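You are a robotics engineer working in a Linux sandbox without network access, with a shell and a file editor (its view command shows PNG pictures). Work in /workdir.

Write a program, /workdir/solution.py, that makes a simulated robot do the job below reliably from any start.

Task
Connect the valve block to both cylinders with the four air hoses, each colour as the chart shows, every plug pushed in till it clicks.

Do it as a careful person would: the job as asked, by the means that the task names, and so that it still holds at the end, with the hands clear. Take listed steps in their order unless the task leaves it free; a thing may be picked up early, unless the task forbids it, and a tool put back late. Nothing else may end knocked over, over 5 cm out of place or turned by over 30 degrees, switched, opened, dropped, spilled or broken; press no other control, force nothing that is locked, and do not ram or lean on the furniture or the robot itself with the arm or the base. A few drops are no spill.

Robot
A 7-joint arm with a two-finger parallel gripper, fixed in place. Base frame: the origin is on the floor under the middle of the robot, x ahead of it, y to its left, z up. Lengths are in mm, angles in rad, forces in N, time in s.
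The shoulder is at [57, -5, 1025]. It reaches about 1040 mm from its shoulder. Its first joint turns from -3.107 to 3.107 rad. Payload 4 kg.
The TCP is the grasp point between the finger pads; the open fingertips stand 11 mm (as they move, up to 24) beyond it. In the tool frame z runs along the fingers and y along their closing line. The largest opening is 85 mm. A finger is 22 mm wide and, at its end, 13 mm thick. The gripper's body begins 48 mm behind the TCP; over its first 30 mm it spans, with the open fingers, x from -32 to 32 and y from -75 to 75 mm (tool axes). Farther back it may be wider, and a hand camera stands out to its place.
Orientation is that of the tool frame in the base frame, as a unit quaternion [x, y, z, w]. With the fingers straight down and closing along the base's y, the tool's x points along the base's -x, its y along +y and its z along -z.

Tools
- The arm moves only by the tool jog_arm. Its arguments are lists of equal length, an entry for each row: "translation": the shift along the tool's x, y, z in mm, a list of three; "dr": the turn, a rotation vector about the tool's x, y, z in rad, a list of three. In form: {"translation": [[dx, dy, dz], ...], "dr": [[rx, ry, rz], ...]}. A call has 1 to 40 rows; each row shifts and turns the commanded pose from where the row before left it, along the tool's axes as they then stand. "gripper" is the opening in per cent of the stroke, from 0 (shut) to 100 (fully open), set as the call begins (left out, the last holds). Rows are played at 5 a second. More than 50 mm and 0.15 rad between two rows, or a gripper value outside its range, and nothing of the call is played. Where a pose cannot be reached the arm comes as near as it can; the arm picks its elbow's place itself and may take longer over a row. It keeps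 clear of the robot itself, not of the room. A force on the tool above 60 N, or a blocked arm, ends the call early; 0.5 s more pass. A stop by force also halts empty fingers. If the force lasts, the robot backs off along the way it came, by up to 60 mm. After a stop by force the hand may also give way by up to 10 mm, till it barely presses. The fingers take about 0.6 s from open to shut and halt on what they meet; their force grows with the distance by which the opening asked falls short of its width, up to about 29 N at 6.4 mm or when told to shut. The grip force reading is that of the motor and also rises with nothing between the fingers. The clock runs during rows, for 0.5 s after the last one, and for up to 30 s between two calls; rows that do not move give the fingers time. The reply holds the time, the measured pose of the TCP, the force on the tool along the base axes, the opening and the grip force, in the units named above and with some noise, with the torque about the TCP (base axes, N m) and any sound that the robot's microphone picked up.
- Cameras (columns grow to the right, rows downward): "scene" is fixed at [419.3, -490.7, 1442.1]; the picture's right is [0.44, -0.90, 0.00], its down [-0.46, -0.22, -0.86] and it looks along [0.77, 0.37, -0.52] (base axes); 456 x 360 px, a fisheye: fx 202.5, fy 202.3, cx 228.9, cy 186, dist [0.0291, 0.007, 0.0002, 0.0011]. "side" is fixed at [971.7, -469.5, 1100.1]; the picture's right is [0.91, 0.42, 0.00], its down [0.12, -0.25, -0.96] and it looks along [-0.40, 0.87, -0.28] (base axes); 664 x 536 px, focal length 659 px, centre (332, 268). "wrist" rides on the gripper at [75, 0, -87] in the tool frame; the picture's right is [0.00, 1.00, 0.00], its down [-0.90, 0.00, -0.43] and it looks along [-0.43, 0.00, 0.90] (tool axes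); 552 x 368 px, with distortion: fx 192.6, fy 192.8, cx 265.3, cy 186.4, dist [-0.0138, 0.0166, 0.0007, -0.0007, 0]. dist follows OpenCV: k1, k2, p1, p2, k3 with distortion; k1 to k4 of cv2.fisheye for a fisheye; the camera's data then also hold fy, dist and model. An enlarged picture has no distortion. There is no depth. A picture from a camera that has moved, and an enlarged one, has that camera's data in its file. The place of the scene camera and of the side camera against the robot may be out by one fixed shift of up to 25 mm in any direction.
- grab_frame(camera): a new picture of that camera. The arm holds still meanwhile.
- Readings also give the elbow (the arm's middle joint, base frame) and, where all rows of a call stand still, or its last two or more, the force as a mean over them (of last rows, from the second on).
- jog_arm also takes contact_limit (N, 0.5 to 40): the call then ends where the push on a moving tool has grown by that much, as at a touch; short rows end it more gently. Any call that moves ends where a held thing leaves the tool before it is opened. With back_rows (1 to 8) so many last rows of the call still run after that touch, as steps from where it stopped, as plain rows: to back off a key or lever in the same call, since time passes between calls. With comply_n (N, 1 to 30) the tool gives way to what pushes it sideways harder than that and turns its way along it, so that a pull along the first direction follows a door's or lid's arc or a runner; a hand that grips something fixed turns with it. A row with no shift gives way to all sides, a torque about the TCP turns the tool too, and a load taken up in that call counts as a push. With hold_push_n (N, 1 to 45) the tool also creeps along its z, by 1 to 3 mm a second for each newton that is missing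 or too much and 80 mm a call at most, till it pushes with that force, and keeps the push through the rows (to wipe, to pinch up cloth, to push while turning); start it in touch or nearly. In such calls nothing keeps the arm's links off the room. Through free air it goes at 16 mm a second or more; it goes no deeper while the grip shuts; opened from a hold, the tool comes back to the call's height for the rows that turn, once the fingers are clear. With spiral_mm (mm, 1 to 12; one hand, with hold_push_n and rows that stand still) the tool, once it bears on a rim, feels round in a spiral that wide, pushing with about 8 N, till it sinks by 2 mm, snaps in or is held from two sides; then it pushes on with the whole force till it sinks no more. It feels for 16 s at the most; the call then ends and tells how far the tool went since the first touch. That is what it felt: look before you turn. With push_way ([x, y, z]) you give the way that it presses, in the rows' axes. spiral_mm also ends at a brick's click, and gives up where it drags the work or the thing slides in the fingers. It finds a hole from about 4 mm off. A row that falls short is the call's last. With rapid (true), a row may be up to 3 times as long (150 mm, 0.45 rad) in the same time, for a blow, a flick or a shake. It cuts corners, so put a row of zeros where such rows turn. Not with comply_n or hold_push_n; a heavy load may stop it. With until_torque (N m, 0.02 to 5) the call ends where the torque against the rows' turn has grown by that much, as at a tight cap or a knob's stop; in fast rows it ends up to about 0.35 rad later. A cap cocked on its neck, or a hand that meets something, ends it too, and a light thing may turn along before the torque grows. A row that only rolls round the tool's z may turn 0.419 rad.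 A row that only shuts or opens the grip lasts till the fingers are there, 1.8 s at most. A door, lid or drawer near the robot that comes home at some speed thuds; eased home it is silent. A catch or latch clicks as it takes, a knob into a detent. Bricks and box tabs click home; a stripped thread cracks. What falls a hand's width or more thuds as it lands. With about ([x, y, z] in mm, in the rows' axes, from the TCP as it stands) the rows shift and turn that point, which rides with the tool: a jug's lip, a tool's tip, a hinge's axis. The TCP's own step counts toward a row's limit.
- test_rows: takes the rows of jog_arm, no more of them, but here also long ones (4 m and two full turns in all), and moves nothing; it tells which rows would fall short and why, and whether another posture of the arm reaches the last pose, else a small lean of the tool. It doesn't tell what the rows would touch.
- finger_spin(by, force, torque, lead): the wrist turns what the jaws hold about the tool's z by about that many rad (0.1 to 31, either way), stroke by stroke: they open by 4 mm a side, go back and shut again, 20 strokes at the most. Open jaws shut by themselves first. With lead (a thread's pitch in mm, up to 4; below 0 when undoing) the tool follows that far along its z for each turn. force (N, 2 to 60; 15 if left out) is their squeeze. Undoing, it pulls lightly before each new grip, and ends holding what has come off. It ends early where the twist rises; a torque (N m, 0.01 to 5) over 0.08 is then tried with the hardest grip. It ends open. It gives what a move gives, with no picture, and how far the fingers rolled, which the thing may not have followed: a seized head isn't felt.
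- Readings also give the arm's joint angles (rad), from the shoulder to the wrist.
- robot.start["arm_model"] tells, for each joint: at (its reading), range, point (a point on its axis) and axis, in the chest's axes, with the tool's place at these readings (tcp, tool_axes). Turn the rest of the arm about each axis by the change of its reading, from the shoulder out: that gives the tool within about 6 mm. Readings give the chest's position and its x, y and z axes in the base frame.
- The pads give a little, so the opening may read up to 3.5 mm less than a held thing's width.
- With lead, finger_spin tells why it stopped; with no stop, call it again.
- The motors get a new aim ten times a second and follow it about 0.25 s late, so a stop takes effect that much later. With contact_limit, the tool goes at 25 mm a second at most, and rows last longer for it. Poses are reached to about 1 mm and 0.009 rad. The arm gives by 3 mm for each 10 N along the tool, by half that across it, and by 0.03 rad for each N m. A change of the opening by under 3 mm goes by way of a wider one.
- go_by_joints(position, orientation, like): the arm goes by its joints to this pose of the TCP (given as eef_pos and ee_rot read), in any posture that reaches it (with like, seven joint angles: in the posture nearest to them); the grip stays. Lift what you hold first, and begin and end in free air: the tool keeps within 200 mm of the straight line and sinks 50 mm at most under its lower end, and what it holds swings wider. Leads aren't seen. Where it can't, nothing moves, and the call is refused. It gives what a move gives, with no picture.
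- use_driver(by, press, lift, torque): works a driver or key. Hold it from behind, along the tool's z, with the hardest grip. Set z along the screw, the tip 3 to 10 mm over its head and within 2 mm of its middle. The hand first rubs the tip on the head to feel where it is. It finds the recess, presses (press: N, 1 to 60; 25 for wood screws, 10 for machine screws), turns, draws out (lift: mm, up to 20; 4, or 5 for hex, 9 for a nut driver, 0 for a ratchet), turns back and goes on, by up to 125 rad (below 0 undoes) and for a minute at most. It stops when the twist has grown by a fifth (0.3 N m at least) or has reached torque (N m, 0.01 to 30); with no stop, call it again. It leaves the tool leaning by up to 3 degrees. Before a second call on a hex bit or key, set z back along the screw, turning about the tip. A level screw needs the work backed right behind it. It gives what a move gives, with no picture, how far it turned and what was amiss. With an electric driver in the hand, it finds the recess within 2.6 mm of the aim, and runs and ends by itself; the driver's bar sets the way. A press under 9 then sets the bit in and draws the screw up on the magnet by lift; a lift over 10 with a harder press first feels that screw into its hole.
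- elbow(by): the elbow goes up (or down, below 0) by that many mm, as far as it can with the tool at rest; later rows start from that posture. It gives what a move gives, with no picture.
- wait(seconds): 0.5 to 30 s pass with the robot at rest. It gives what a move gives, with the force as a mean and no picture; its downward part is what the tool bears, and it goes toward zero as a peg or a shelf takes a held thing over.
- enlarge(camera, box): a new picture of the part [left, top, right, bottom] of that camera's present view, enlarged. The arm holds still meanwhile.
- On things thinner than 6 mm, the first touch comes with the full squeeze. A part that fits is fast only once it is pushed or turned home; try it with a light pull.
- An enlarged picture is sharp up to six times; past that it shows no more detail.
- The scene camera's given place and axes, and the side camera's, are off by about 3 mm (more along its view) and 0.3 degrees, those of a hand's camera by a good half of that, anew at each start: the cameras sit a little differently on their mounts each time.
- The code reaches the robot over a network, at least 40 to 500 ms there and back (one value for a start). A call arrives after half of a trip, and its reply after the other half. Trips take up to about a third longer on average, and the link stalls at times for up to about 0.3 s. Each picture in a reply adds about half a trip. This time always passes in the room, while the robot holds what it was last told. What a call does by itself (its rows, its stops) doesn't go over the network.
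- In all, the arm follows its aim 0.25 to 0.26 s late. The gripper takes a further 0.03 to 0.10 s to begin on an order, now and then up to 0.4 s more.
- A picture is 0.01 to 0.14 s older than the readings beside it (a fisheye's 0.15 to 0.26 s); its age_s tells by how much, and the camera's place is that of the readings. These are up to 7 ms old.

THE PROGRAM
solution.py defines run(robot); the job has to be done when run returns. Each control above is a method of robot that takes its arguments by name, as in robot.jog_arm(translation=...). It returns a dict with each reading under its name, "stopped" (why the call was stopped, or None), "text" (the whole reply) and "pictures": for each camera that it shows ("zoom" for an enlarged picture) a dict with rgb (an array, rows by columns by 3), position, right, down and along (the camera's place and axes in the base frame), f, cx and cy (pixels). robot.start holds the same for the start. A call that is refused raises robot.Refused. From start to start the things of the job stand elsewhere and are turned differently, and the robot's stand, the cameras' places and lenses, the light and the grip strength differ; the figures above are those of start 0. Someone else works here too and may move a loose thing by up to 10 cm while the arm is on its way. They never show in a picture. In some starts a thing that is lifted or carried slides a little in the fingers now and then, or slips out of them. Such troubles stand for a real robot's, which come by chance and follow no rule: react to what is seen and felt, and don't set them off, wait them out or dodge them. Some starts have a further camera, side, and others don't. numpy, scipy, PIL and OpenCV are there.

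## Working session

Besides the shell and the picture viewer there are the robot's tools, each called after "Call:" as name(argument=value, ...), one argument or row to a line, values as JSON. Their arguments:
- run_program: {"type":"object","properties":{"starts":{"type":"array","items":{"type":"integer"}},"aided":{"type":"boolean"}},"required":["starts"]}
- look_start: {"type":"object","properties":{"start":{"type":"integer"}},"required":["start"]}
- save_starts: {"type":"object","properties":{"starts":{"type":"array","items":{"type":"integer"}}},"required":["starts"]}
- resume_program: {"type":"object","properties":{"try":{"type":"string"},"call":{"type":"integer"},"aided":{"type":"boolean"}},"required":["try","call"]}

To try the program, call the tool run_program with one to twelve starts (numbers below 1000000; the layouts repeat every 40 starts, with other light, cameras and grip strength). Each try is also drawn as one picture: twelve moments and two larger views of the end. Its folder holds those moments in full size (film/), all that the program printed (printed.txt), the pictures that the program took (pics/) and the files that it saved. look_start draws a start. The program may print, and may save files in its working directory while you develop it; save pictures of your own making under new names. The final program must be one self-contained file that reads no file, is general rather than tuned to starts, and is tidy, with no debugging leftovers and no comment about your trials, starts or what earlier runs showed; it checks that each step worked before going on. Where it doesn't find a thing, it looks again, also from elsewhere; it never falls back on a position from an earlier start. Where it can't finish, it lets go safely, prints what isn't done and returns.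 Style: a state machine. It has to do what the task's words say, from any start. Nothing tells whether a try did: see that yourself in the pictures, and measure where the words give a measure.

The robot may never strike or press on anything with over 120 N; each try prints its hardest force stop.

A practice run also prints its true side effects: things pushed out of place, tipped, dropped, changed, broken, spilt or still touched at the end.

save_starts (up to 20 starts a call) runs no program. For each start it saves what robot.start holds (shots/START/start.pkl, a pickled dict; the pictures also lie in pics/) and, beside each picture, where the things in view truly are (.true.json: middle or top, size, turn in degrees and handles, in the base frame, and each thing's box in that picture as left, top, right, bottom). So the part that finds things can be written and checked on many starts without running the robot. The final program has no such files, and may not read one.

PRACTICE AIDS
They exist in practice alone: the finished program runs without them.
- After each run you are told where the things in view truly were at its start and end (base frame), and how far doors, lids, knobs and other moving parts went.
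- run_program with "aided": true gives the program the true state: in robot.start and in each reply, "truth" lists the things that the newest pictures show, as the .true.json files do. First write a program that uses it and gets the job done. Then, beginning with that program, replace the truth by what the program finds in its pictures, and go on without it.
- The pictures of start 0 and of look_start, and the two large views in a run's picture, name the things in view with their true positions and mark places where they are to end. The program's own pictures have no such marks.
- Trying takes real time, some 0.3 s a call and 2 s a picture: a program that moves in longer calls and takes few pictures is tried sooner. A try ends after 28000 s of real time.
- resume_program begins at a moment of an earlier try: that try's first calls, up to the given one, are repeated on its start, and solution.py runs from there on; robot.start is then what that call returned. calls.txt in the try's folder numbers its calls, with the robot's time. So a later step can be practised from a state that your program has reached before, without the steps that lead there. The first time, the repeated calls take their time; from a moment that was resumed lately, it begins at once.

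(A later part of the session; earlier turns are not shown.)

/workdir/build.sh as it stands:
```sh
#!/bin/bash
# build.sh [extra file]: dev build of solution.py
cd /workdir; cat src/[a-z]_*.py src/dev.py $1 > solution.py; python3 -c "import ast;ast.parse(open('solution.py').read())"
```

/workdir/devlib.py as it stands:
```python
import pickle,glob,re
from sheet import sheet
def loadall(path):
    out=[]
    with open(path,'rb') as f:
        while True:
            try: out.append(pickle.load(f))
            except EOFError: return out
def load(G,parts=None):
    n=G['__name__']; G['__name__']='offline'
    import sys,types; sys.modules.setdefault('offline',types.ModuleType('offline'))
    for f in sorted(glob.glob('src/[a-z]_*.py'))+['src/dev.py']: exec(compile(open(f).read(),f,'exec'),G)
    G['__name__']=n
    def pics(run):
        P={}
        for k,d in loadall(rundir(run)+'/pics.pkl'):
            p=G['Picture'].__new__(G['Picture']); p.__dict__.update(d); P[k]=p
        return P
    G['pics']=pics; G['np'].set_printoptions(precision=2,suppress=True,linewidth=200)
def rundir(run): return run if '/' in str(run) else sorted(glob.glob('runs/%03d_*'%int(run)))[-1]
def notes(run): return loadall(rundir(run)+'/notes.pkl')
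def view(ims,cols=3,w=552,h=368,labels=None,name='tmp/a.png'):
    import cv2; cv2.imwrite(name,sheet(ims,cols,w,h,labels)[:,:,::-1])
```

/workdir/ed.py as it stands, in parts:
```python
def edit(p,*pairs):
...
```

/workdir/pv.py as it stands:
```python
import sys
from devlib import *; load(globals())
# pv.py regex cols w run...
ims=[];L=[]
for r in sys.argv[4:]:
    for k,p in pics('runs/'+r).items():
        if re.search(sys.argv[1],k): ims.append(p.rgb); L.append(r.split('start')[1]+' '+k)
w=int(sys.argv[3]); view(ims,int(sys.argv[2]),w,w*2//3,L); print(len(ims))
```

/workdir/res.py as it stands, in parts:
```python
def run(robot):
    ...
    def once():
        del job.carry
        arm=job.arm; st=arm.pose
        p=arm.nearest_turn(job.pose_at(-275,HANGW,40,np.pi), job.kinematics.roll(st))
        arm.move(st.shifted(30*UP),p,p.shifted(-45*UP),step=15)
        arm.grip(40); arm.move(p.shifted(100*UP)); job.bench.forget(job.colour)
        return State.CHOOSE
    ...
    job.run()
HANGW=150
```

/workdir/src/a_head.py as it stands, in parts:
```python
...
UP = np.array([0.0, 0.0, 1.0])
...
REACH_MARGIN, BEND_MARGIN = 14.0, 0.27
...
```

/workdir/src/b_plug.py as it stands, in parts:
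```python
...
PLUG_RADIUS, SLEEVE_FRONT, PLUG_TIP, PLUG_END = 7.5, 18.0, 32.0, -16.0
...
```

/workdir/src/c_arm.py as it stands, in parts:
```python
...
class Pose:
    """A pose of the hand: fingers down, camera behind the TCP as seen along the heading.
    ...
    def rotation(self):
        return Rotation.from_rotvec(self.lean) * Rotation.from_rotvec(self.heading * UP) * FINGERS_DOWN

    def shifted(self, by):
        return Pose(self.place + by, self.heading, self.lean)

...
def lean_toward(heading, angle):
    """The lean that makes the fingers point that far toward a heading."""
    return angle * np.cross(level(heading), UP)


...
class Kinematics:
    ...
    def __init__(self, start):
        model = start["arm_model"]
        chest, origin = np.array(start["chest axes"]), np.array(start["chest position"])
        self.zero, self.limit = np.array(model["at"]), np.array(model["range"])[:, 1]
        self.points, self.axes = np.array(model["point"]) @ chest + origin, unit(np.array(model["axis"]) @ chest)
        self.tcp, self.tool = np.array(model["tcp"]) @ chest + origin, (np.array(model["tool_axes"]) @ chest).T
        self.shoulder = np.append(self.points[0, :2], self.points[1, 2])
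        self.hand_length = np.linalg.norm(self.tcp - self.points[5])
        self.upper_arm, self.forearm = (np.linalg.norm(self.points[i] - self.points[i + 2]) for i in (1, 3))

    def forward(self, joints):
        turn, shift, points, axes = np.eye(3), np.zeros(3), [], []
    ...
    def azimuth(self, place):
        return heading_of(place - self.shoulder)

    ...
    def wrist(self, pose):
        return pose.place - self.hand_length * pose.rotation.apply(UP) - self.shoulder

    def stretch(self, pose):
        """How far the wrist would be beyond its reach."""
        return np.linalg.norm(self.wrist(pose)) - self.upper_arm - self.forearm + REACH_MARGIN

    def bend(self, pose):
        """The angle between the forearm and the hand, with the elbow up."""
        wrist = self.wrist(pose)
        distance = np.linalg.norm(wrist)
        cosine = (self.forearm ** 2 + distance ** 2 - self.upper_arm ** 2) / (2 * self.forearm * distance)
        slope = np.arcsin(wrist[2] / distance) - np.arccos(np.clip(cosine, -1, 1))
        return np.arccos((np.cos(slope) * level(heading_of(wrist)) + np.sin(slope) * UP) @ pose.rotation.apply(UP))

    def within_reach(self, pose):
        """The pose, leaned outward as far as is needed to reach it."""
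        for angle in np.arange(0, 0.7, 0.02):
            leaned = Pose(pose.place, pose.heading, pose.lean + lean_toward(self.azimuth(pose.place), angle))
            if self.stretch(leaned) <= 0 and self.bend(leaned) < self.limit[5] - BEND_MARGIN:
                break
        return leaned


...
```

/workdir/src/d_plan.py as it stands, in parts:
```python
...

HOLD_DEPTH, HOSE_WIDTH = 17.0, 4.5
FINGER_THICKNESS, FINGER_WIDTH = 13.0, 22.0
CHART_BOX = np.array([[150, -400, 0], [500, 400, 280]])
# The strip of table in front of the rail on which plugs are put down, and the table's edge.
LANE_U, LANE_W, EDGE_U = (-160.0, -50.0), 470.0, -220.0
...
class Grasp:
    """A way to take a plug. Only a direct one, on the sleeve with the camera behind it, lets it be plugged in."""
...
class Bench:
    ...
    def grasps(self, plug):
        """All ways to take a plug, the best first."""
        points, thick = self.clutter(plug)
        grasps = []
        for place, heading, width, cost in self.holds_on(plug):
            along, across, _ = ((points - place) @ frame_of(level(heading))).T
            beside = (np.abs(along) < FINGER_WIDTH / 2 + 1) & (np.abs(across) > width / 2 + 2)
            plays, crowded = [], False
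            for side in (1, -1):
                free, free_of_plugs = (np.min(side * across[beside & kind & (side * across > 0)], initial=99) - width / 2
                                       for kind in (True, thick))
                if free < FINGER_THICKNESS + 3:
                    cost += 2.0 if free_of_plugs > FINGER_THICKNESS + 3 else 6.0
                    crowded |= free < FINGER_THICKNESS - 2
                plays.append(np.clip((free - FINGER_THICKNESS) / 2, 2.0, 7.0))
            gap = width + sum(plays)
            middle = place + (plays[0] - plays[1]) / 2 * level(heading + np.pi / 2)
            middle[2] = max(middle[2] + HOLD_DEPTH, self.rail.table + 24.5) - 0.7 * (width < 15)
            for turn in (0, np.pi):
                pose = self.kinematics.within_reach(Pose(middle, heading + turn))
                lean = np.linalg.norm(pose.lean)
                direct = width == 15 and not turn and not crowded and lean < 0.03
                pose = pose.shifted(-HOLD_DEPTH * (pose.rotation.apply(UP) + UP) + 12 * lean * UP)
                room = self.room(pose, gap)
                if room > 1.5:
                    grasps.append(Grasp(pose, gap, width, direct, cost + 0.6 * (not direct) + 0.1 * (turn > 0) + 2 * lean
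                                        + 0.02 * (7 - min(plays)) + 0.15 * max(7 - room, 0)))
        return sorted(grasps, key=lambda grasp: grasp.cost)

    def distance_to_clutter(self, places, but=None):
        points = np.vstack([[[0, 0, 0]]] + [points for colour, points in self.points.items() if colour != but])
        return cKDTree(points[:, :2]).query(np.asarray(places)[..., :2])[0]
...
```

Call:
resume_program(
  try="015_start28",
  call=51,
)

```text
start 28: the program ran to its end; ended at 588 s after 212 calls; force stops 0; side effects: none; picture: runs/020_start28/film.png
truly, at the start (base frame, mm): red air hose middle [507.0, -339.0, 743.0]; red plug middle [426.0, -253.0, 747.0], turned -73.0 degrees; red plug middle [441.0, -300.0, 747.0], turned -73.0 degrees; blue air hose middle [585.0, 274.0, 743.0]; blue plug middle [496.0, 370.0, 747.0], turned -126.0 degrees; blue plug middle [467.0, 330.0, 747.0], turned -126.0 degrees; yellow air hose middle [514.0, 90.0, 800.0]; yellow plug middle [449.0, 175.0, 747.0], turned -114.0 degrees; yellow plug middle [428.0, 129.0, 747.0], turned -114.0 degrees; green air hose middle [625.0, -513.0, 743.0]; green plug middle [498.0, -481.0, 747.0], turned -93.0 degrees; green plug middle [496.0, -531.0, 747.0], turned -93.0 degrees
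truly, at the end (base frame, mm): red air hose middle [507.0, -339.0, 743.0]; red plug middle [426.0, -253.0, 747.0], turned -73.0 degrees; red plug middle [441.0, -300.0, 747.0], turned -73.0 degrees; blue air hose middle [585.0, 274.0, 743.0]; blue plug middle [496.0, 370.0, 747.0], turned -126.0 degrees; blue plug middle [467.0, 330.0, 747.0], turned -126.0 degrees; yellow air hose middle [367.0, 57.0, 763.0]; yellow plug middle [444.0, -89.0, 750.0], turned 63.0 degrees; yellow plug middle [490.0, 148.0, 780.0], turned 91.0 degrees; green air hose middle [625.0, -513.0, 743.0]; green plug middle [498.0, -481.0, 747.0], turned -93.0 degrees; green plug middle [496.0, -531.0, 747.0], turned -93.0 degrees
Not done: yellow hose to VALVE 3, red hose to GRIPPER SHUT, red hose to VALVE 1, green hose to VALVE 4, green hose to STAGE UP, blue hose to VALVE 2, blue hose to STAGE DOWN
[99, 99, 99, 12]
```

```bash
cd /workdir && grep -v "^seen" runs/020_start28/log.txt | cut -c1-170 | sed -n 22,110p; python3 ls.py -a 020; python3 pv.py "over|plug" 4 400 020_start28
```

```text
  156 move P([-141.8 50.5 24.2] -104 l0.00) {'gripper': 0.0} err[-0.5 0.0 -0.5] F[-0.1 -0.4 1.6] gap 14.8 q3 -0.1 q7 1.20 
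== CARRY yellow 4
  163 move P([-275.0 150.0 -5.0] -180 l0.00)  err[53.1 -35.5 49.7] F[0.2 0.2 -0.4] gap 14.8 q3 -1.5 q7 -1.30 out of reach, approached as far as the arm can: row 10 (row 1
  164 move P([-221.9 114.5 44.7] -151 l0.01) {'gripper': 47.05882352941176} err[-0.1 0.1 -0.1] F[-0.2 -0.1 0.0] gap 40.6 q3 -1.5 q7 -1.30 
  166 move P([-275.0 150.0 140.0] -180 l0.00)  err[-0.4 -3.4 -0.3] F[1.3 0.2 -0.3] gap 40.6 q3 -1.8 q7 -1.56 
== CHOOSE yellow 4
  167 move P([-275.0 150.0 200.0] -180 l0.00)  err[-1.8 -1.7 -0.3] F[-0.6 -0.6 0.6] gap 40.6 q3 -2.1 q7 -1.46 
  170 move P([-40.0 -0.0 280.0] -216 l0.00)  err[-0.8 -0.5 2.0] F[1.1 0.1 0.2] gap 40.6 q3 -1.6 q7 -1.25 
  175 jump P([-40.0 -0.0 280.0] -180 l0.00)  err[-0.0 -0.3 0.2] F[0.3 -0.0 -0.3] gap 40.6 q3 -0.0 q7 0.18 
  177 move P([-40.0 -0.0 280.0] -180 l0.00) {'gripper': 100} err[-0.1 -0.2 -0.1] F[-0.2 -0.0 -0.1] gap 84.7 q3 -0.0 q7 0.18 
pic 002_over
== EXAMINE yellow 4
  180 move P([-234.6 99.7 105.0] -143 l0.00)  err[-1.3 0.4 -0.8] F[0.4 -0.2 -1.6] gap 84.7 q3 -0.2 q7 0.43 
pic 003_plug
fit yellow([-229.0 104.4 7.5] h-135 s0 m0.02) yellow([-224.9 106.7 11.6] h-140 s4 m0.10)
grasp P([-224.9 106.7 28.6] -140 l0.00) 29.00 15.00 True 0.00
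== GRASP yellow 4
  183 move P([-224.9 106.7 105.0] -140 l0.00) {'gripper': np.float64(34.11764705882353)} err[0.4 -0.3 -1.6] F[-0.2 -0.4 1.6] gap 29.4 q3 -0.2 q7 0.44 
  184 move P([-224.9 106.7 78.6] -140 l0.00)  err[0.8 0.7 0.1] F[0.4 0.6 -1.2] gap 29.4 q3 -0.2 q7 0.38 
  190 move P([-224.9 106.7 50.6] -140 l0.00)  err[2.5 -0.1 0.8] F[0.3 -0.2 -0.7] gap 29.4 q3 -1.5 q7 -1.06 
  191 move P([-227.5 106.8 49.9] -140 l0.00)  err[5.0 -0.3 1.6] F[-0.8 -0.2 -0.1] gap 29.4 q3 -1.5 q7 -1.06 out of reach, approached as far as the arm can: row 1 (row 1: 
== LET_GO yellow 4
  192 move P([-222.4 106.5 51.5] -140 l0.00) {'gripper': 47.529411764705884} err[0.1 0.1 0.0] F[-0.2 0.3 0.1] gap 40.7 q3 -1.5 q7 -1.04 
  194 move P([-222.4 106.5 96.5] -140 l0.00)  err[0.6 1.2 -0.3] F[-0.1 0.1 -0.4] gap 40.7 q3 -1.7 q7 -0.92 
== CHOOSE yellow 4
  195 move P([-222.4 106.5 200.0] -140 l0.00)  err[-0.1 0.6 -1.7] F[-0.3 0.4 -0.3] gap 40.7 q3 -2.0 q7 -0.69 
  197 move P([-40.0 104.4 280.0] -144 l0.00)  err[1.8 5.2 -0.8] F[0.2 -0.3 0.0] gap 40.7 q3 -1.8 q7 -0.38 
  202 jump P([-40.0 104.4 280.0] -180 l0.00)  err[-0.3 0.1 0.4] F[-0.3 0.5 -0.1] gap 40.7 q3 -0.0 q7 -0.09 
  204 move P([-40.0 104.4 280.0] -180 l0.00) {'gripper': 100} err[-0.4 0.2 0.2] F[-0.0 0.0 0.0] gap 85.4 q3 -0.0 q7 -0.09 
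pic 004_over
== EXAMINE yellow 4
  208 move P([-236.9 99.5 105.0] -143 l0.00)  err[-2.0 -2.5 3.0] F[0.5 0.2 -0.8] gap 85.4 q3 -0.1 q7 0.49 
pic 005_plug
fit yellow([-229.0 104.4 7.5] h-135 s0 m0.02) yellow([-224.9 106.8 11.3] h-139 s5 m0.11)
grasp P([-225.8 106.1 24.5] -139 l0.00) 29.00 15.00 True 0.00
== GRASP yellow 4
  211 move P([-225.8 106.1 105.0] -139 l0.00) {'gripper': np.float64(34.11764705882353)} err[-1.9 -1.0 2.2] F[-0.9 -0.7 0.1] gap 28.8 q3 -0.1 q7 0.50 
  213 move P([-225.8 106.1 74.5] -139 l0.00)  err[-0.5 0.9 1.6] F[-0.3 1.2 0.4] gap 28.8 q3 -0.5 q7 0.04 
  217 move P([-225.8 106.1 46.5] -139 l0.00)  err[2.1 0.7 9.7] F[0.0 0.7 0.0] gap 28.8 q3 -1.5 q7 -1.02 out of reach, approached as far as the arm can: row 1 (row 1: join
== LET_GO yellow 4
  219 move P([-223.7 106.8 56.2] -139 l0.01) {'gripper': 46.8235294117647} err[-0.1 -0.1 0.2] F[-0.2 -0.1 0.1] gap 39.6 q3 -1.5 q7 -1.02 
  220 move P([-223.7 106.8 101.2] -139 l0.01)  err[-0.3 -1.6 1.7] F[-1.2 -0.5 0.5] gap 39.6 q3 -1.7 q7 -0.86 
== CHOOSE yellow 4
  222 move P([-223.7 106.8 200.0] -139 l0.01)  err[-1.6 1.3 -0.8] F[0.0 0.1 -0.8] gap 39.6 q3 -2.0 q7 -0.67 
  223 move P([-40.0 104.4 280.0] -144 l0.00)  err[2.2 1.5 3.9] F[1.3 -0.2 -0.2] gap 39.6 q3 -1.7 q7 -0.34 
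  229 jump P([-40.0 104.4 280.0] -180 l0.00)  err[-0.3 -0.5 0.2] F[0.3 1.3 0.0] gap 39.6 q3 -0.0 q7 -0.08 
  231 move P([-40.0 104.4 280.0] -180 l0.00) {'gripper': 100} err[-0.1 -0.3 0.1] F[0.2 -0.0 0.1] gap 84.8 q3 -0.0 q7 -0.08 
pic 006_over
== EXAMINE yellow 4
  234 move P([-237.1 99.5 105.0] -143 l0.00)  err[-0.1 2.9 0.6] F[0.3 0.1 -1.1] gap 84.8 q3 -0.1 q7 0.48 
pic 007_plug
fit yellow([-225.0 106.3 7.5] h-143 s0 m0.03) yellow([-224.7 107.0 11.7] h-140 s4 m0.10)
grasp P([-224.7 107.0 28.7] -140 l0.00) 29.00 15.00 True 0.00
== GRASP yellow 4
  237 move P([-224.7 107.0 105.0] -140 l0.00) {'gripper': np.float64(34.11764705882353)} err[0.4 2.2 0.5] F[0.7 0.1 0.6] gap 29.4 q3 -0.1 q7 0.49 
  238 move P([-224.7 107.0 78.7] -140 l0.00)  err[-1.7 2.8 -0.0] F[0.4 0.7 1.2] gap 29.4 q3 -0.3 q7 0.21 
  243 move P([-224.7 107.0 50.7] -140 l0.00)  err[-0.6 3.0 6.9] F[0.2 0.6 0.1] gap 29.4 q3 -1.5 q7 -1.04 out of reach, approached as far as the arm can: row 1 (row 1: joi
== LET_GO yellow 4
  244 move P([-225.3 110.0 57.6] -140 l0.01) {'gripper': 47.529411764705884} err[-0.1 0.1 0.2] F[0.1 -0.0 0.1] gap 39.9 q3 -1.5 q7 -1.04 
  246 move P([-225.3 110.0 102.6] -140 l0.01)  err[0.8 -1.1 2.2] F[0.6 -0.8 0.1] gap 39.9 q3 -1.7 q7 -0.89 
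== CHOOSE yellow 4
  247 move P([-225.3 110.0 200.0] -140 l0.01)  err[1.0 -3.8 0.8] F[-0.1 -0.5 0.7] gap 39.9 q3 -2.0 q7 -0.67 
  249 move P([-40.0 106.3 280.0] -145 l0.00)  err[5.1 0.3 0.7] F[0.0 1.0 -0.7] gap 39.9 q3 -1.7 q7 -0.36 
  254 jump P([-40.0 106.3 280.0] -180 l0.00)  err[-0.2 -0.6 0.2] F[0.7 -0.8 0.6] gap 39.9 q3 -0.0 q7 -0.08 
  256 move P([-40.0 106.3 280.0] -180 l0.00) {'gripper': 100} err[-0.3 -0.4 -0.1] F[0.2 0.1 0.1] gap 85.3 q3 -0.0 q7 -0.08 
pic 008_over
== EXAMINE yellow 4
  260 move P([-236.4 99.7 105.0] -143 l0.00)  err[-0.9 -1.7 1.0] F[0.7 0.1 -0.7] gap 85.3 q3 -0.1 q7 0.49 
pic 009_plug
fit yellow([-227.3 106.4 7.5] h-135 s0 m0.01) yellow([-224.9 106.8 11.5] h-140 s4 m0.10)
grasp P([-250.2 85.3 26.3] -140 l0.00) 21.00 7.00 False 1.60
== GRASP yellow 4
  263 move P([-250.2 85.3 105.0] -140 l0.00) {'gripper': np.float64(24.705882352941178)} err[10.4 10.0 1.1] F[0.2 -0.1 0.6] gap 21.1 q3 -0.3 q7 0.40 out of reach, approac
  264 move P([-250.2 85.3 76.3] -140 l0.00)  err[9.7 8.8 27.8] F[0.4 0.4 0.5] gap 21.1 q3 -0.6 q7 0.24 out of reach, approached as far as the arm can: row 1 (row 1: joint
== LET_GO yellow 4
  266 move P([-240.4 94.1 104.1] -142 l0.00) {'gripper': 37.76470588235294} err[0.0 0.0 0.0] F[0.1 0.2 0.0] gap 32.3 q3 -0.6 q7 0.24 
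  267 move P([-240.4 94.1 149.1] -142 l0.00)  err[0.8 1.3 0.5] F[-0.2 0.7 -0.2] gap 32.2 q3 -0.7 q7 0.53 
== CHOOSE yellow 4
  269 move P([-240.4 94.1 200.0] -142 l0.00)  err[-0.8 -0.9 -0.8] F[0.2 0.3 0.4] gap 32.2 q3 -0.6 q7 0.71 
  270 move P([-40.0 106.4 280.0] -143 l0.00)  err[1.0 3.4 -3.6] F[-0.4 0.4 -0.7] gap 32.2 q3 -0.7 q7 0.34 
  273 jump P([-40.0 106.4 280.0] -180 l0.00)  err[-0.0 0.2 -0.2] F[-0.6 0.6 0.1] gap 32.2 q3 -0.0 q7 -0.08 
  275 move P([-40.0 106.4 280.0] -180 l0.00) {'gripper': 100} err[-0.0 0.3 -0.5] F[-0.1 -0.2 0.1] gap 85.3 q3 -0.0 q7 -0.08 
pic 010_over
== EXAMINE yellow 4
  279 move P([-236.5 100.3 105.0] -143 l0.00)  err[-0.9 2.1 3.2] F[0.3 0.3 -1.2] gap 85.3 q3 -0.1 q7 0.46 
pic 011_plug
fit yellow([-228.9 104.4 7.5] h-135 s0 m0.02) yellow([-224.9 107.0 11.2] h-140 s5 m0.10)
grasp P([-225.8 106.1 24.5] -140 l0.00) 29.00 15.00 True 0.00
== GRASP yellow 4
# 020_start28 t 588 12 tries
   t0 y4 [-142.2 51.5 10.0] h-104 s5 m0.10 g29/15 c0.00 C !REACH(joint 4 at its end (1 )
   t166 y4 [-224.9 106.7 11.6] h-140 s4 m0.10 g29/15 c0.00 !REACH(joint 4 at its end (1 )
   t194 y4 [-224.9 106.8 11.3] h-139 s5 m0.11 g29/15 c0.00 !REACH(joint 4 at its end (1 )
   t220 y4 [-224.7 107.0 11.7] h-140 s4 m0.10 g29/15 c0.00 !REACH(joint 4 at its end (1 )
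   t246 y4 [-224.9 106.8 11.5] h-140 s4 m0.10 g21/7 c1.60 !REACH(joint 4 at its end (1 ) !REACH(joint 4 at its end (1 )
   t267 y4 [-224.9 107.0 11.2] h-140 s5 m0.10 g29/15 c0.00 !REACH(joint 4 at its end (1 )
   t291 y4 [-224.8 107.0 11.4] h-140 s4 m0.10 g18/4 c2.15 !SHIFT P([-136.0 170.5 24.9] -60 l0.00)
   t331 y4 [-82.2 131.5 7.7] h-20 s13 m0.11 g21/7 c1.60 !SHIFT P([-72.2 99.8 32.2] -20 l0.00)
   t365 y4 [-103.8 111.9 8.3] h-21 s15 m0.11 g29/15 c0.00 C !PUT_DOWN held [-0.8 -1.3 16.6] [-96.8 0.1 -25.1] 0.17 !stop
   t420 y4 [-64.6 -21.4 8.6] h-24 s14 m0.10 g29/15 c0.00 .touch C !PUT_DOWN held [0.2 -1.2 14.9] [-97.3 -0.0 -23.0] 0.16 !stop
   t469 y4 [-66.9 -10.1 9.5] h-20 s14 m0.10 g29/15 c0.00 C !PUT_DOWN held [1.3 -1.3 15.8] [-97.3 -0.5 -23.0] 0.16
   t520 y4 [-63.5 -17.5 8.8] h-20 s14 m0.10 g29/15 c0.00 C !PUT_DOWN held [1.4 -1.1 14.2] [-97.2 -0.5 -23.3] 0.16
   t570 I 0:-1
24
```

View /workdir/tmp/a.png

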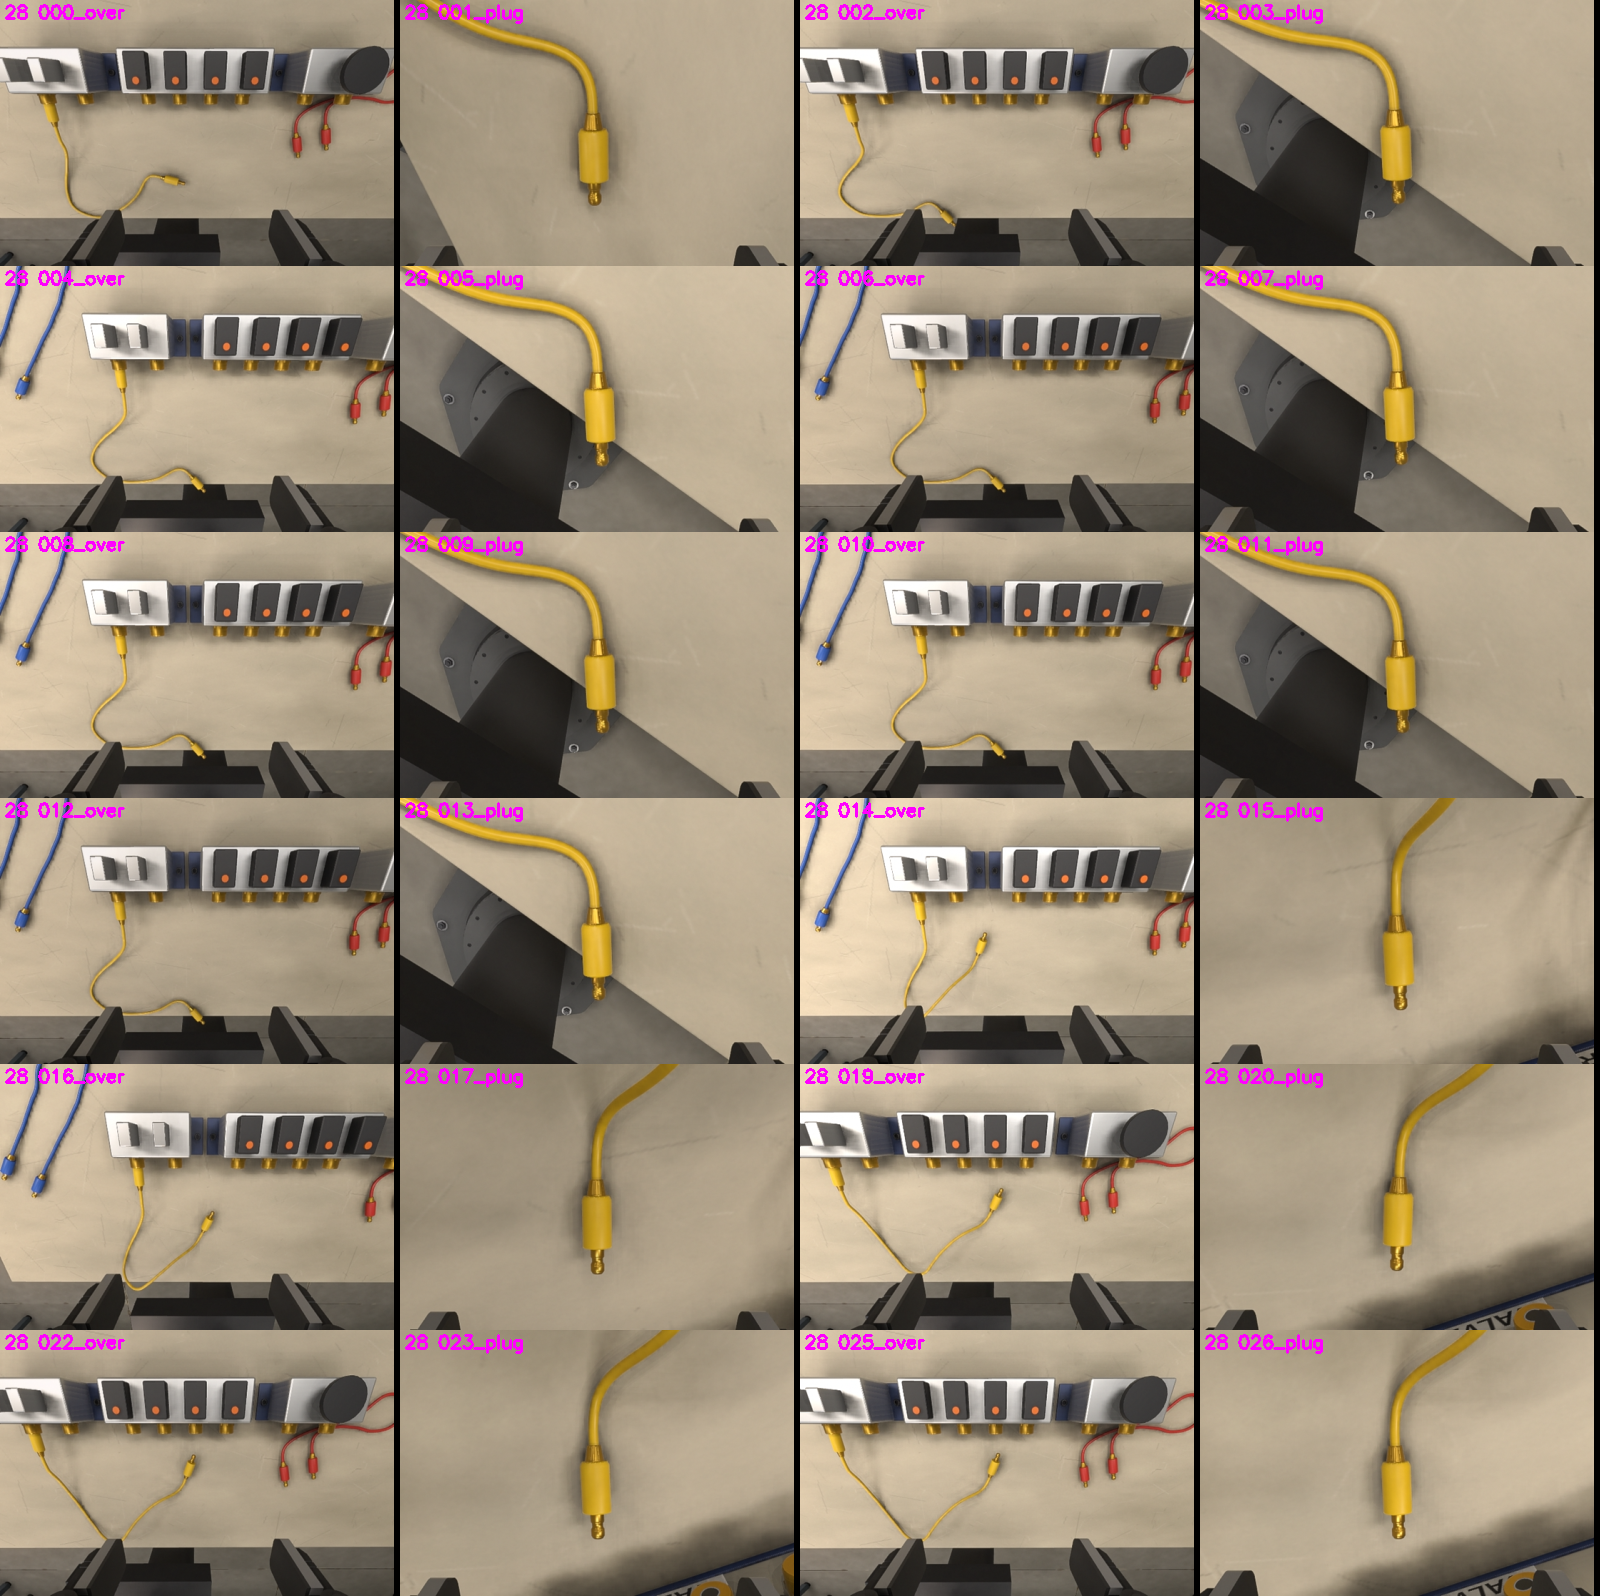

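```bash
cd /workdir && python3 - <<'E'
import glob,re,numpy as np
H={'HOIST':[], 'CARRY':[]}
for r in sorted(glob.glob('runs/01[345]_*')):
    L=open(r+'/log.txt').read().split('== EXAMINE')[1:]
    for t in L:
        k='HOIST' if '== HOIST' in t else 'CARRY' if '== CARRY' in t else None
        h=re.findall(r'held \[(.*?)\] \[(.*?)\]',t); f=re.search(r'fit .*\) .*s(-?\d+) m',t)
        if k and h: H[k].append([float(f.group(1)),*map(float,h[-1][0].split()),float(h[-1][1].split()[2])])
np.set_printoptions(precision=1,suppress=True,linewidth=200)
for k,v in H.items():
    v=np.array(v); print(k,len(v)); print(np.percentile(v,[0,5,25,50,75,95,100],axis=0).T)
    print('change',np.percentile(v[:,4]+v[:,0]*1.745,[0,5,25,50,75,95,100]))
E
```

```text
HOIST 96
[[ -9.   -2.2  -1.    0.    1.    1.   16. ]
 [ -6.3  -3.   -1.4  -0.2   0.6   1.7   2.9]
 [ -1.9  -1.7  -0.9  -0.2   0.3   1.    1.3]
 [ 13.2  15.5  16.5  17.1  18.2  20.9  22.7]
 [-49.8 -30.8  -8.4  -3.8  -1.3   1.6   9.2]]
change [-46.3 -29.5  -8.4  -3.4  -1.    0.7   2.9]
CARRY 82
[[-22.   -6.   -1.8  -0.    0.    0.    1. ]
 [ -3.6  -2.   -1.   -0.2   0.6   1.8  10.7]
 [ -1.9  -1.6  -0.8  -0.1   0.5   1.1   1.4]
 [ 12.9  13.9  16.1  17.1  18.4  19.9  20.5]
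 [-24.   -9.   -2.9  -0.9   1.4   9.9  35.7]]
change [-27.5  -9.2  -3.5  -2.1  -0.4   1.4  12.1]
```

```bash
cd /workdir && python3 - <<'E'
import glob,re,numpy as np
for r in sorted(glob.glob('runs/01[345]_*')):
    L=open(r+'/log.txt').read().split('== EXAMINE')[1:]
    out=[]
    for t in L:
        k='HOIST' if '== HOIST' in t else None
        h=re.findall(r'held \[(.*?)\] \[(.*?)\]',t); f=re.search(r'fit .*\) .*s(-?\d+) m',t)
        if k and h:
            g=re.search(r"move P\(\[\S+ \S+ (\S+)\].*'gripper': 0.0} err\[\S+ \S+ (\S+)\] F\[\S+ \S+ (\S+)\] gap (\S+)",t)
            out.append('%s%4.0f x%4.1f z%4.1f h%4.1f f%3.0f g%s'%(t[1],float(h[-1][1].split()[2])+1.745*float(f.group(1)),float(h[-1][0].split()[0]),float(h[-1][0].split()[2]),float(g.group(1))+float(g.group(2)),float(g.group(3)),g.group(4)))
    print(r[5:].ljust(12),' | '.join(out))
E
```

```text
013_start17  y  -2 x-2.5 z16.9 h24.4 f  1 g14.8 | r  -4 x-2.4 z18.1 h24.7 f  0 g14.6 | g -29 x 0.8 z17.4 h24.7 f -0 g14.6 | g -44 x-1.1 z20.1 h24.3 f -0 g14.8 | g -42 x-1.4 z20.7 h24.1 f  1 g14.8 | g -26 x-0.8 z17.1 h24.4 f  1 g14.9 | g   3 x 0.2 z16.5 h24.7 f  1 g14.8 | b -29 x-0.4 z17.8 h24.9 f  0 g14.9 | b  -2 x-0.1 z16.6 h25.1 f  0 g14.9
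013_start2   y -11 x 0.7 z21.8 h24.7 f -0 g15.0 | b  -3 x 1.7 z16.5 h23.4 f  1 g14.8 | y -10 x 0.8 z21.7 h24.1 f  0 g15.0 | y   1 x 0.1 z16.1 h24.0 f  0 g14.8 | r  -1 x 0.2 z18.3 h23.9 f  0 g14.6 | g -46 x 1.8 z21.0 h24.6 f  0 g14.9 | g -44 x-0.2 z20.8 h23.3 f  2 g14.9 | g -31 x-1.1 z21.2 h24.3 f  0 g15.0 | g   0 x 0.8 z15.5 h23.6 f  1 g14.7
014_start1   y -11 x-3.7 z20.0 h23.9 f -0 g14.7 | r  -2 x-3.1 z17.1 h23.7 f -0 g14.8 | g   0 x-2.1 z17.9 h24.4 f  0 g15.0 | b   0 x-2.0 z17.4 h24.1 f  0 g15.1
014_start13  y  -2 x-1.3 z15.5 h23.3 f  2 g14.9 | r  -8 x-0.6 z16.3 h24.4 f  0 g15.3 | g  -3 x-3.0 z16.8 h25.5 f -0 g15.3 | b -22 x-2.2 z15.3 h24.6 f -0 g14.6 | b -16 x 2.5 z16.5 h23.5 f  3 g14.9
014_start20  y  -1 x 1.4 z17.9 h25.8 f  0 g14.7 | g  -1 x 1.1 z16.0 h23.5 f  0 g14.8 | r  -1 x 1.4 z17.3 h25.4 f  0 g14.8 | b  -7 x 1.1 z17.0 h24.4 f -0 g15.0
014_start23  y -11 x-4.1 z19.6 h23.2 f  0 g15.0 | r  -7 x-3.1 z20.6 h25.0 f  0 g14.9 | g  -2 x-1.3 z16.0 h24.1 f  0 g14.7 | b   1 x-1.6 z13.2 h23.5 f  1 g14.8
014_start37  b  -8 x 1.7 z17.9 h24.2 f  0 g14.9 | y  -1 x 0.0 z18.2 h24.6 f  0 g15.3 | r  -1 x 0.5 z20.2 h25.7 f -0 g14.9 | g  -1 x 0.4 z17.0 h24.5 f -0 g14.8
014_start4   b  -5 x 0.5 z18.5 h24.6 f  0 g15.3 | y -14 x-1.8 z22.7 h25.3 f -0 g15.0 | r  -7 x-2.2 z20.6 h24.5 f  1 g15.0 | y  -7 x 0.2 z19.5 h27.1 f  0 g14.7 | g  -2 x-1.9 z17.5 h24.5 f  3 g14.8
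015_start0   y  -9 x-2.6 z18.6 h24.1 f  1 g15.0 | r  -5 x-1.4 z19.1 h27.0 f  0 g14.7 | g  -9 x-1.1 z16.6 h24.1 f  0 g15.0 | b  -0 x-2.2 z17.4 h24.0 f  1 g14.7
015_start10  y  -5 x 1.2 z17.3 h24.6 f  0 g15.0 | r  -1 x-0.2 z20.2 h24.9 f  0 g14.9 | g   0 x 2.9 z19.4 h26.1 f  0 g14.6 | b  -6 x 0.8 z17.0 h24.0 f  1 g14.6
015_start12  y  -9 x 0.2 z16.4 h24.3 f -0 g14.8 | r -12 x 1.5 z18.0 h25.7 f -0 g14.8 | r  -8 x 0.9 z15.5 h25.2 f  0 g15.0 | g -18 x 2.7 z16.2 h23.6 f  0 g14.6 | g  -7 x 0.6 z17.1 h26.2 f  0 g14.5 | b   0 x 0.5 z17.5 h24.7 f -0 g15.4
015_start14  y  -9 x-1.7 z17.8 h24.6 f -0 g14.6 | r -13 x-1.8 z16.6 h24.3 f -0 g15.3 | r -16 x-0.2 z17.6 h25.0 f  0 g14.9 | g  -2 x 1.2 z20.4 h26.9 f  0 g14.5 | b  -0 x-1.1 z15.5 h23.7 f  0 g14.7
015_start18  y  -3 x-1.4 z16.6 h24.2 f -0 g15.0 | g   1 x-0.5 z17.5 h24.0 f  0 g14.8 | r  -4 x-2.4 z17.1 h24.0 f  0 g14.8 | b  -2 x-0.9 z16.2 h24.4 f -0 g14.5
015_start21  y  -2 x-0.7 z18.1 h24.4 f  1 g14.8 | r  -2 x 0.6 z17.8 h24.6 f -0 g14.7 | g   2 x 0.2 z17.0 h24.5 f  1 g14.7 | b   0 x 0.1 z18.0 h25.0 f  0 g15.0
015_start24  y  -3 x-0.7 z16.0 h23.8 f -0 g14.5 | r  -6 x-0.8 z16.8 h23.7 f  0 g15.2 | g   1 x 0.4 z17.2 h24.7 f  0 g14.6 | b  -2 x-0.3 z16.4 h23.9 f -0 g14.8
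015_start28  y  -3 x 2.2 z16.6 h23.9 f  2 g14.9 | r  -3 x-1.0 z17.1 h24.2 f  1 g14.6 | g   1 x-0.6 z16.6 h24.5 f  0 g14.8 | b   0 x-0.0 z15.7 h23.7 f  3 g14.5
015_start33  y  -6 x 0.1 z16.4 h23.8 f -0 g15.0 | r  -0 x 0.4 z17.4 h23.5 f  0 g14.6 | r  -5 x 0.1 z16.8 h24.7 f  0 g14.7 | g  -3 x 1.3 z18.5 h26.0 f -0 g14.8 | b  -7 x 1.3 z16.7 h23.4 f  1 g14.5
015_start6   y  -2 x-1.9 z18.2 h24.2 f -0 g14.7 | g  -2 x-6.3 z16.5 h24.5 f -0 g15.0 | r  -0 x-2.2 z19.2 h24.6 f  0 g14.8 | b  -6 x-1.6 z19.5 h24.9 f  0 g14.9
015_start7   y  -8 x 0.8 z18.1 h24.5 f -0 g14.7 | g  -6 x 0.1 z16.6 h25.3 f  0 g14.8 | r  -1 x-1.1 z16.5 h23.7 f  0 g14.7 | b  -5 x-0.7 z15.2 h24.9 f  0 g14.7
015_start9   y  -1 x 0.2 z16.1 h23.9 f  0 g14.7 | r  -4 x 1.4 z16.0 h23.4 f  0 g15.1 | g  -2 x 0.4 z16.3 h25.3 f  0 g14.8 | b -13 x 0.5 z15.7 h23.8 f  0 g14.5
```

```bash
cd /workdir && python3 - <<'E'
from ed import edit
edit('src/c_arm.py',
('''        self.upper_arm, self.forearm = (np.linalg.norm(self.points[i] - self.points[i + 2]) for i in (1, 3))
''','''        self.upper_arm, self.forearm = (np.linalg.norm(self.points[i] - self.points[i + 2]) for i in (1, 3))
        self.folded = abs(self.upper_arm + self.forearm * np.exp(1j * self.limit[3]))
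'''),
('''        """The pose, leaned outward as far as is needed to reach it."""
        for angle in np.arange(0, 0.7, 0.02):
            leaned = Pose(pose.place, pose.heading, pose.lean + lean_toward(self.azimuth(pose.place), angle))
            if self.stretch(leaned) <= 0 and self.bend(leaned) < self.limit[5] - BEND_MARGIN:
                break
''','''        """The pose, leaned outward or inward as far as is needed to reach it."""
        for angle in np.arange(0, 0.7, 0.02) * (-1 if self.cramp(pose) > 0 else 1):
            leaned = Pose(pose.place, pose.heading, pose.lean + lean_toward(self.azimuth(pose.place), angle))
            if max(self.stretch(leaned), self.cramp(leaned), self.bend(leaned) - self.limit[5] + BEND_MARGIN) <= 0:
                break
'''),
('''    def bend(self, pose):''','''    def cramp(self, pose):
        """How far the wrist would be too near to the shoulder."""
        return self.folded + REACH_MARGIN - np.linalg.norm(self.wrist(pose))

    def bend(self, pose):'''))
edit('src/d_plan.py',
(('''            middle[2] = max(middle[2] + HOLD_DEPTH''','''        return sorted(grasps'''),
'''            for turn in (0, np.pi):
                head_on = width == 2 * PLUG_RADIUS and not turn
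                wish = lean_toward(heading, head_on * np.clip(np.arcsin(plug.axis[2]) + PITCH, 0, 0.4))
                pose = self.kinematics.within_reach(Pose(middle + HOLD_DEPTH * UP, heading + turn, wish))
                forced = np.linalg.norm(pose.lean - wish)
                lowest = self.rail.table + PLUG_RADIUS + 8 * np.linalg.norm(pose.lean) + 4 * forced
                pose.place = np.append(middle[:2], max(middle[2], lowest) - 0.7 * (width < 2 * PLUG_RADIUS))
                pose = pose.shifted(-HOLD_DEPTH * pose.rotation.apply(UP))
                direct, room = head_on and not crowded and forced < 0.03, self.room(pose, gap)
                if room > 1.5:
                    grasps.append(Grasp(pose, gap, width, direct, cost + 0.6 * (not direct) + 0.1 * (turn > 0) + 2 * forced
                                        + 0.02 * (7 - min(plays)) + 0.15 * max(7 - room, 0)))
'''),
('''HOLD_DEPTH, HOSE_WIDTH = 17.0, 4.5
''','''HOLD_DEPTH, HOSE_WIDTH = 17.0, 4.5
# A plug is taken with its tip this much down in the fingers, since the hose's weight turns it up.
PITCH = 0.1
'''))
E
sed -n 100,135p src/d_plan.py; cat ed.py
```

```text
        """The visible course of a hose, from the port that holds it, if any."""
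        own = self.points[colour]
        if not len(own):
            return []
        anchor = self.rail.world([-60, 0 if tether is None else PORT_W[tether], 0])
        first = own[np.linalg.norm(own - anchor, axis=1).argmin()]
        return max((self.follow(colour, first, level(self.rail.heading + turn)) for turn in (np.pi, 2, -2, 0)), key=len)

    def hidden_plug(self, colour, tether):
        """A plug that doesn't show, taken to be where its hose ends; None if the hose doesn't show either."""
        course = self.course(colour, tether)
        if len(course) < 8:
            return None
        place, way = course[-1][0], unit(course[-1][0] - course[-6][0])
        return Plug(colour, place - 10 * way, way, hidden=True)

    def holds_on(self, plug):
        """Places at which to take a plug, as (place, heading, width, cost): sleeve, nipple, or the hose behind."""
        heading, holds = heading_of(plug.axis), []
        if not plug.hidden:
            holds += [(plug.at(along), heading, 2 * PLUG_RADIUS, 0.03 * abs(along)) for along in (0, 3, -3, -6)]
            holds.append((plug.at(PLUG_TIP), heading, 7.0, 1.0))
        first = 3 if plug.hidden else 1
        for k, (place, way) in enumerate(self.follow(plug.colour, plug.at(PLUG_END), -level(heading))[first:first + 14:2]):
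            holds.append((place - HOSE_WIDTH / 2 * UP, heading_of(-way), HOSE_WIDTH, 1.15 + 0.1 * k))
        return holds

    def grasps(self, plug):
        """All ways to take a plug, the best first."""
        points, thick = self.clutter(plug)
        grasps = []
        for place, heading, width, cost in self.holds_on(plug):
            along, across, _ = ((points - place) @ frame_of(level(heading))).T
            beside = (np.abs(along) < FINGER_WIDTH / 2 + 1) & (np.abs(across) > width / 2 + 2)
            plays, crowded = [], False
            for side in (1, -1):
def edit(p,*pairs):
    s=open(p).read()
    for a,b in pairs:
        if isinstance(a,tuple):
            i=s.index(a[0]); j=s.index(a[1],i); s=s[:i]+b+s[j:]
        else:
            assert a in s,(p,a)
            s=s.replace(a,b)
    open(p,'w').write(s)
```

```bash
cd /workdir && sed -i 's/HANGW=150/HANGW=120/; s/job.pose_at(-275,HANGW,40,np.pi)/job.pose_at(-280,HANGW,40,np.pi)/; s/arm.move(st.shifted(30\*UP),p,p.shifted(-45\*UP),step=15)/arm.move(st.shifted(30*UP),p,job.at_height(p,10),step=15)/' res.py && ./build.sh res.py
```

```text
(no output)
```

Call:
resume_program(
  try="015_start28",
  call=51,
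)

```text
start 28: the program ran to its end; ended at 308 s after 92 calls; force stops 0; side effects: none; picture: runs/021_start28/film.png
truly, at the start (base frame, mm): red air hose middle [507.0, -339.0, 743.0]; red plug middle [426.0, -253.0, 747.0], turned -73.0 degrees; red plug middle [441.0, -300.0, 747.0], turned -73.0 degrees; blue air hose middle [585.0, 274.0, 743.0]; blue plug middle [496.0, 370.0, 747.0], turned -126.0 degrees; blue plug middle [467.0, 330.0, 747.0], turned -126.0 degrees; yellow air hose middle [514.0, 90.0, 800.0]; yellow plug middle [449.0, 175.0, 747.0], turned -114.0 degrees; yellow plug middle [428.0, 129.0, 747.0], turned -114.0 degrees; green air hose middle [625.0, -513.0, 743.0]; green plug middle [498.0, -481.0, 747.0], turned -93.0 degrees; green plug middle [496.0, -531.0, 747.0], turned -93.0 degrees
truly, at the end (base frame, mm): red air hose middle [507.0, -339.0, 743.0]; red plug middle [426.0, -253.0, 747.0], turned -73.0 degrees; red plug middle [441.0, -300.0, 747.0], turned -73.0 degrees; blue air hose middle [585.0, 274.0, 743.0]; blue plug middle [496.0, 370.0, 747.0], turned -126.0 degrees; blue plug middle [467.0, 330.0, 747.0], turned -126.0 degrees; yellow air hose middle [387.0, -3.0, 766.0]; yellow plug middle [490.0, -93.0, 780.0], turned -83.0 degrees; yellow plug middle [489.0, 147.0, 780.0], turned 91.0 degrees; green air hose middle [625.0, -513.0, 743.0]; green plug middle [498.0, -481.0, 747.0], turned -93.0 degrees; green plug middle [496.0, -531.0, 747.0], turned -93.0 degrees; hose chart middle [783.0, -202.0, 873.0], turned -93.0 degrees
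Not done: red hose to GRIPPER SHUT, red hose to VALVE 1, green hose to VALVE 4, green hose to STAGE UP, blue hose to VALVE 2, blue hose to STAGE DOWN
[99, 99, 99, 3]
```

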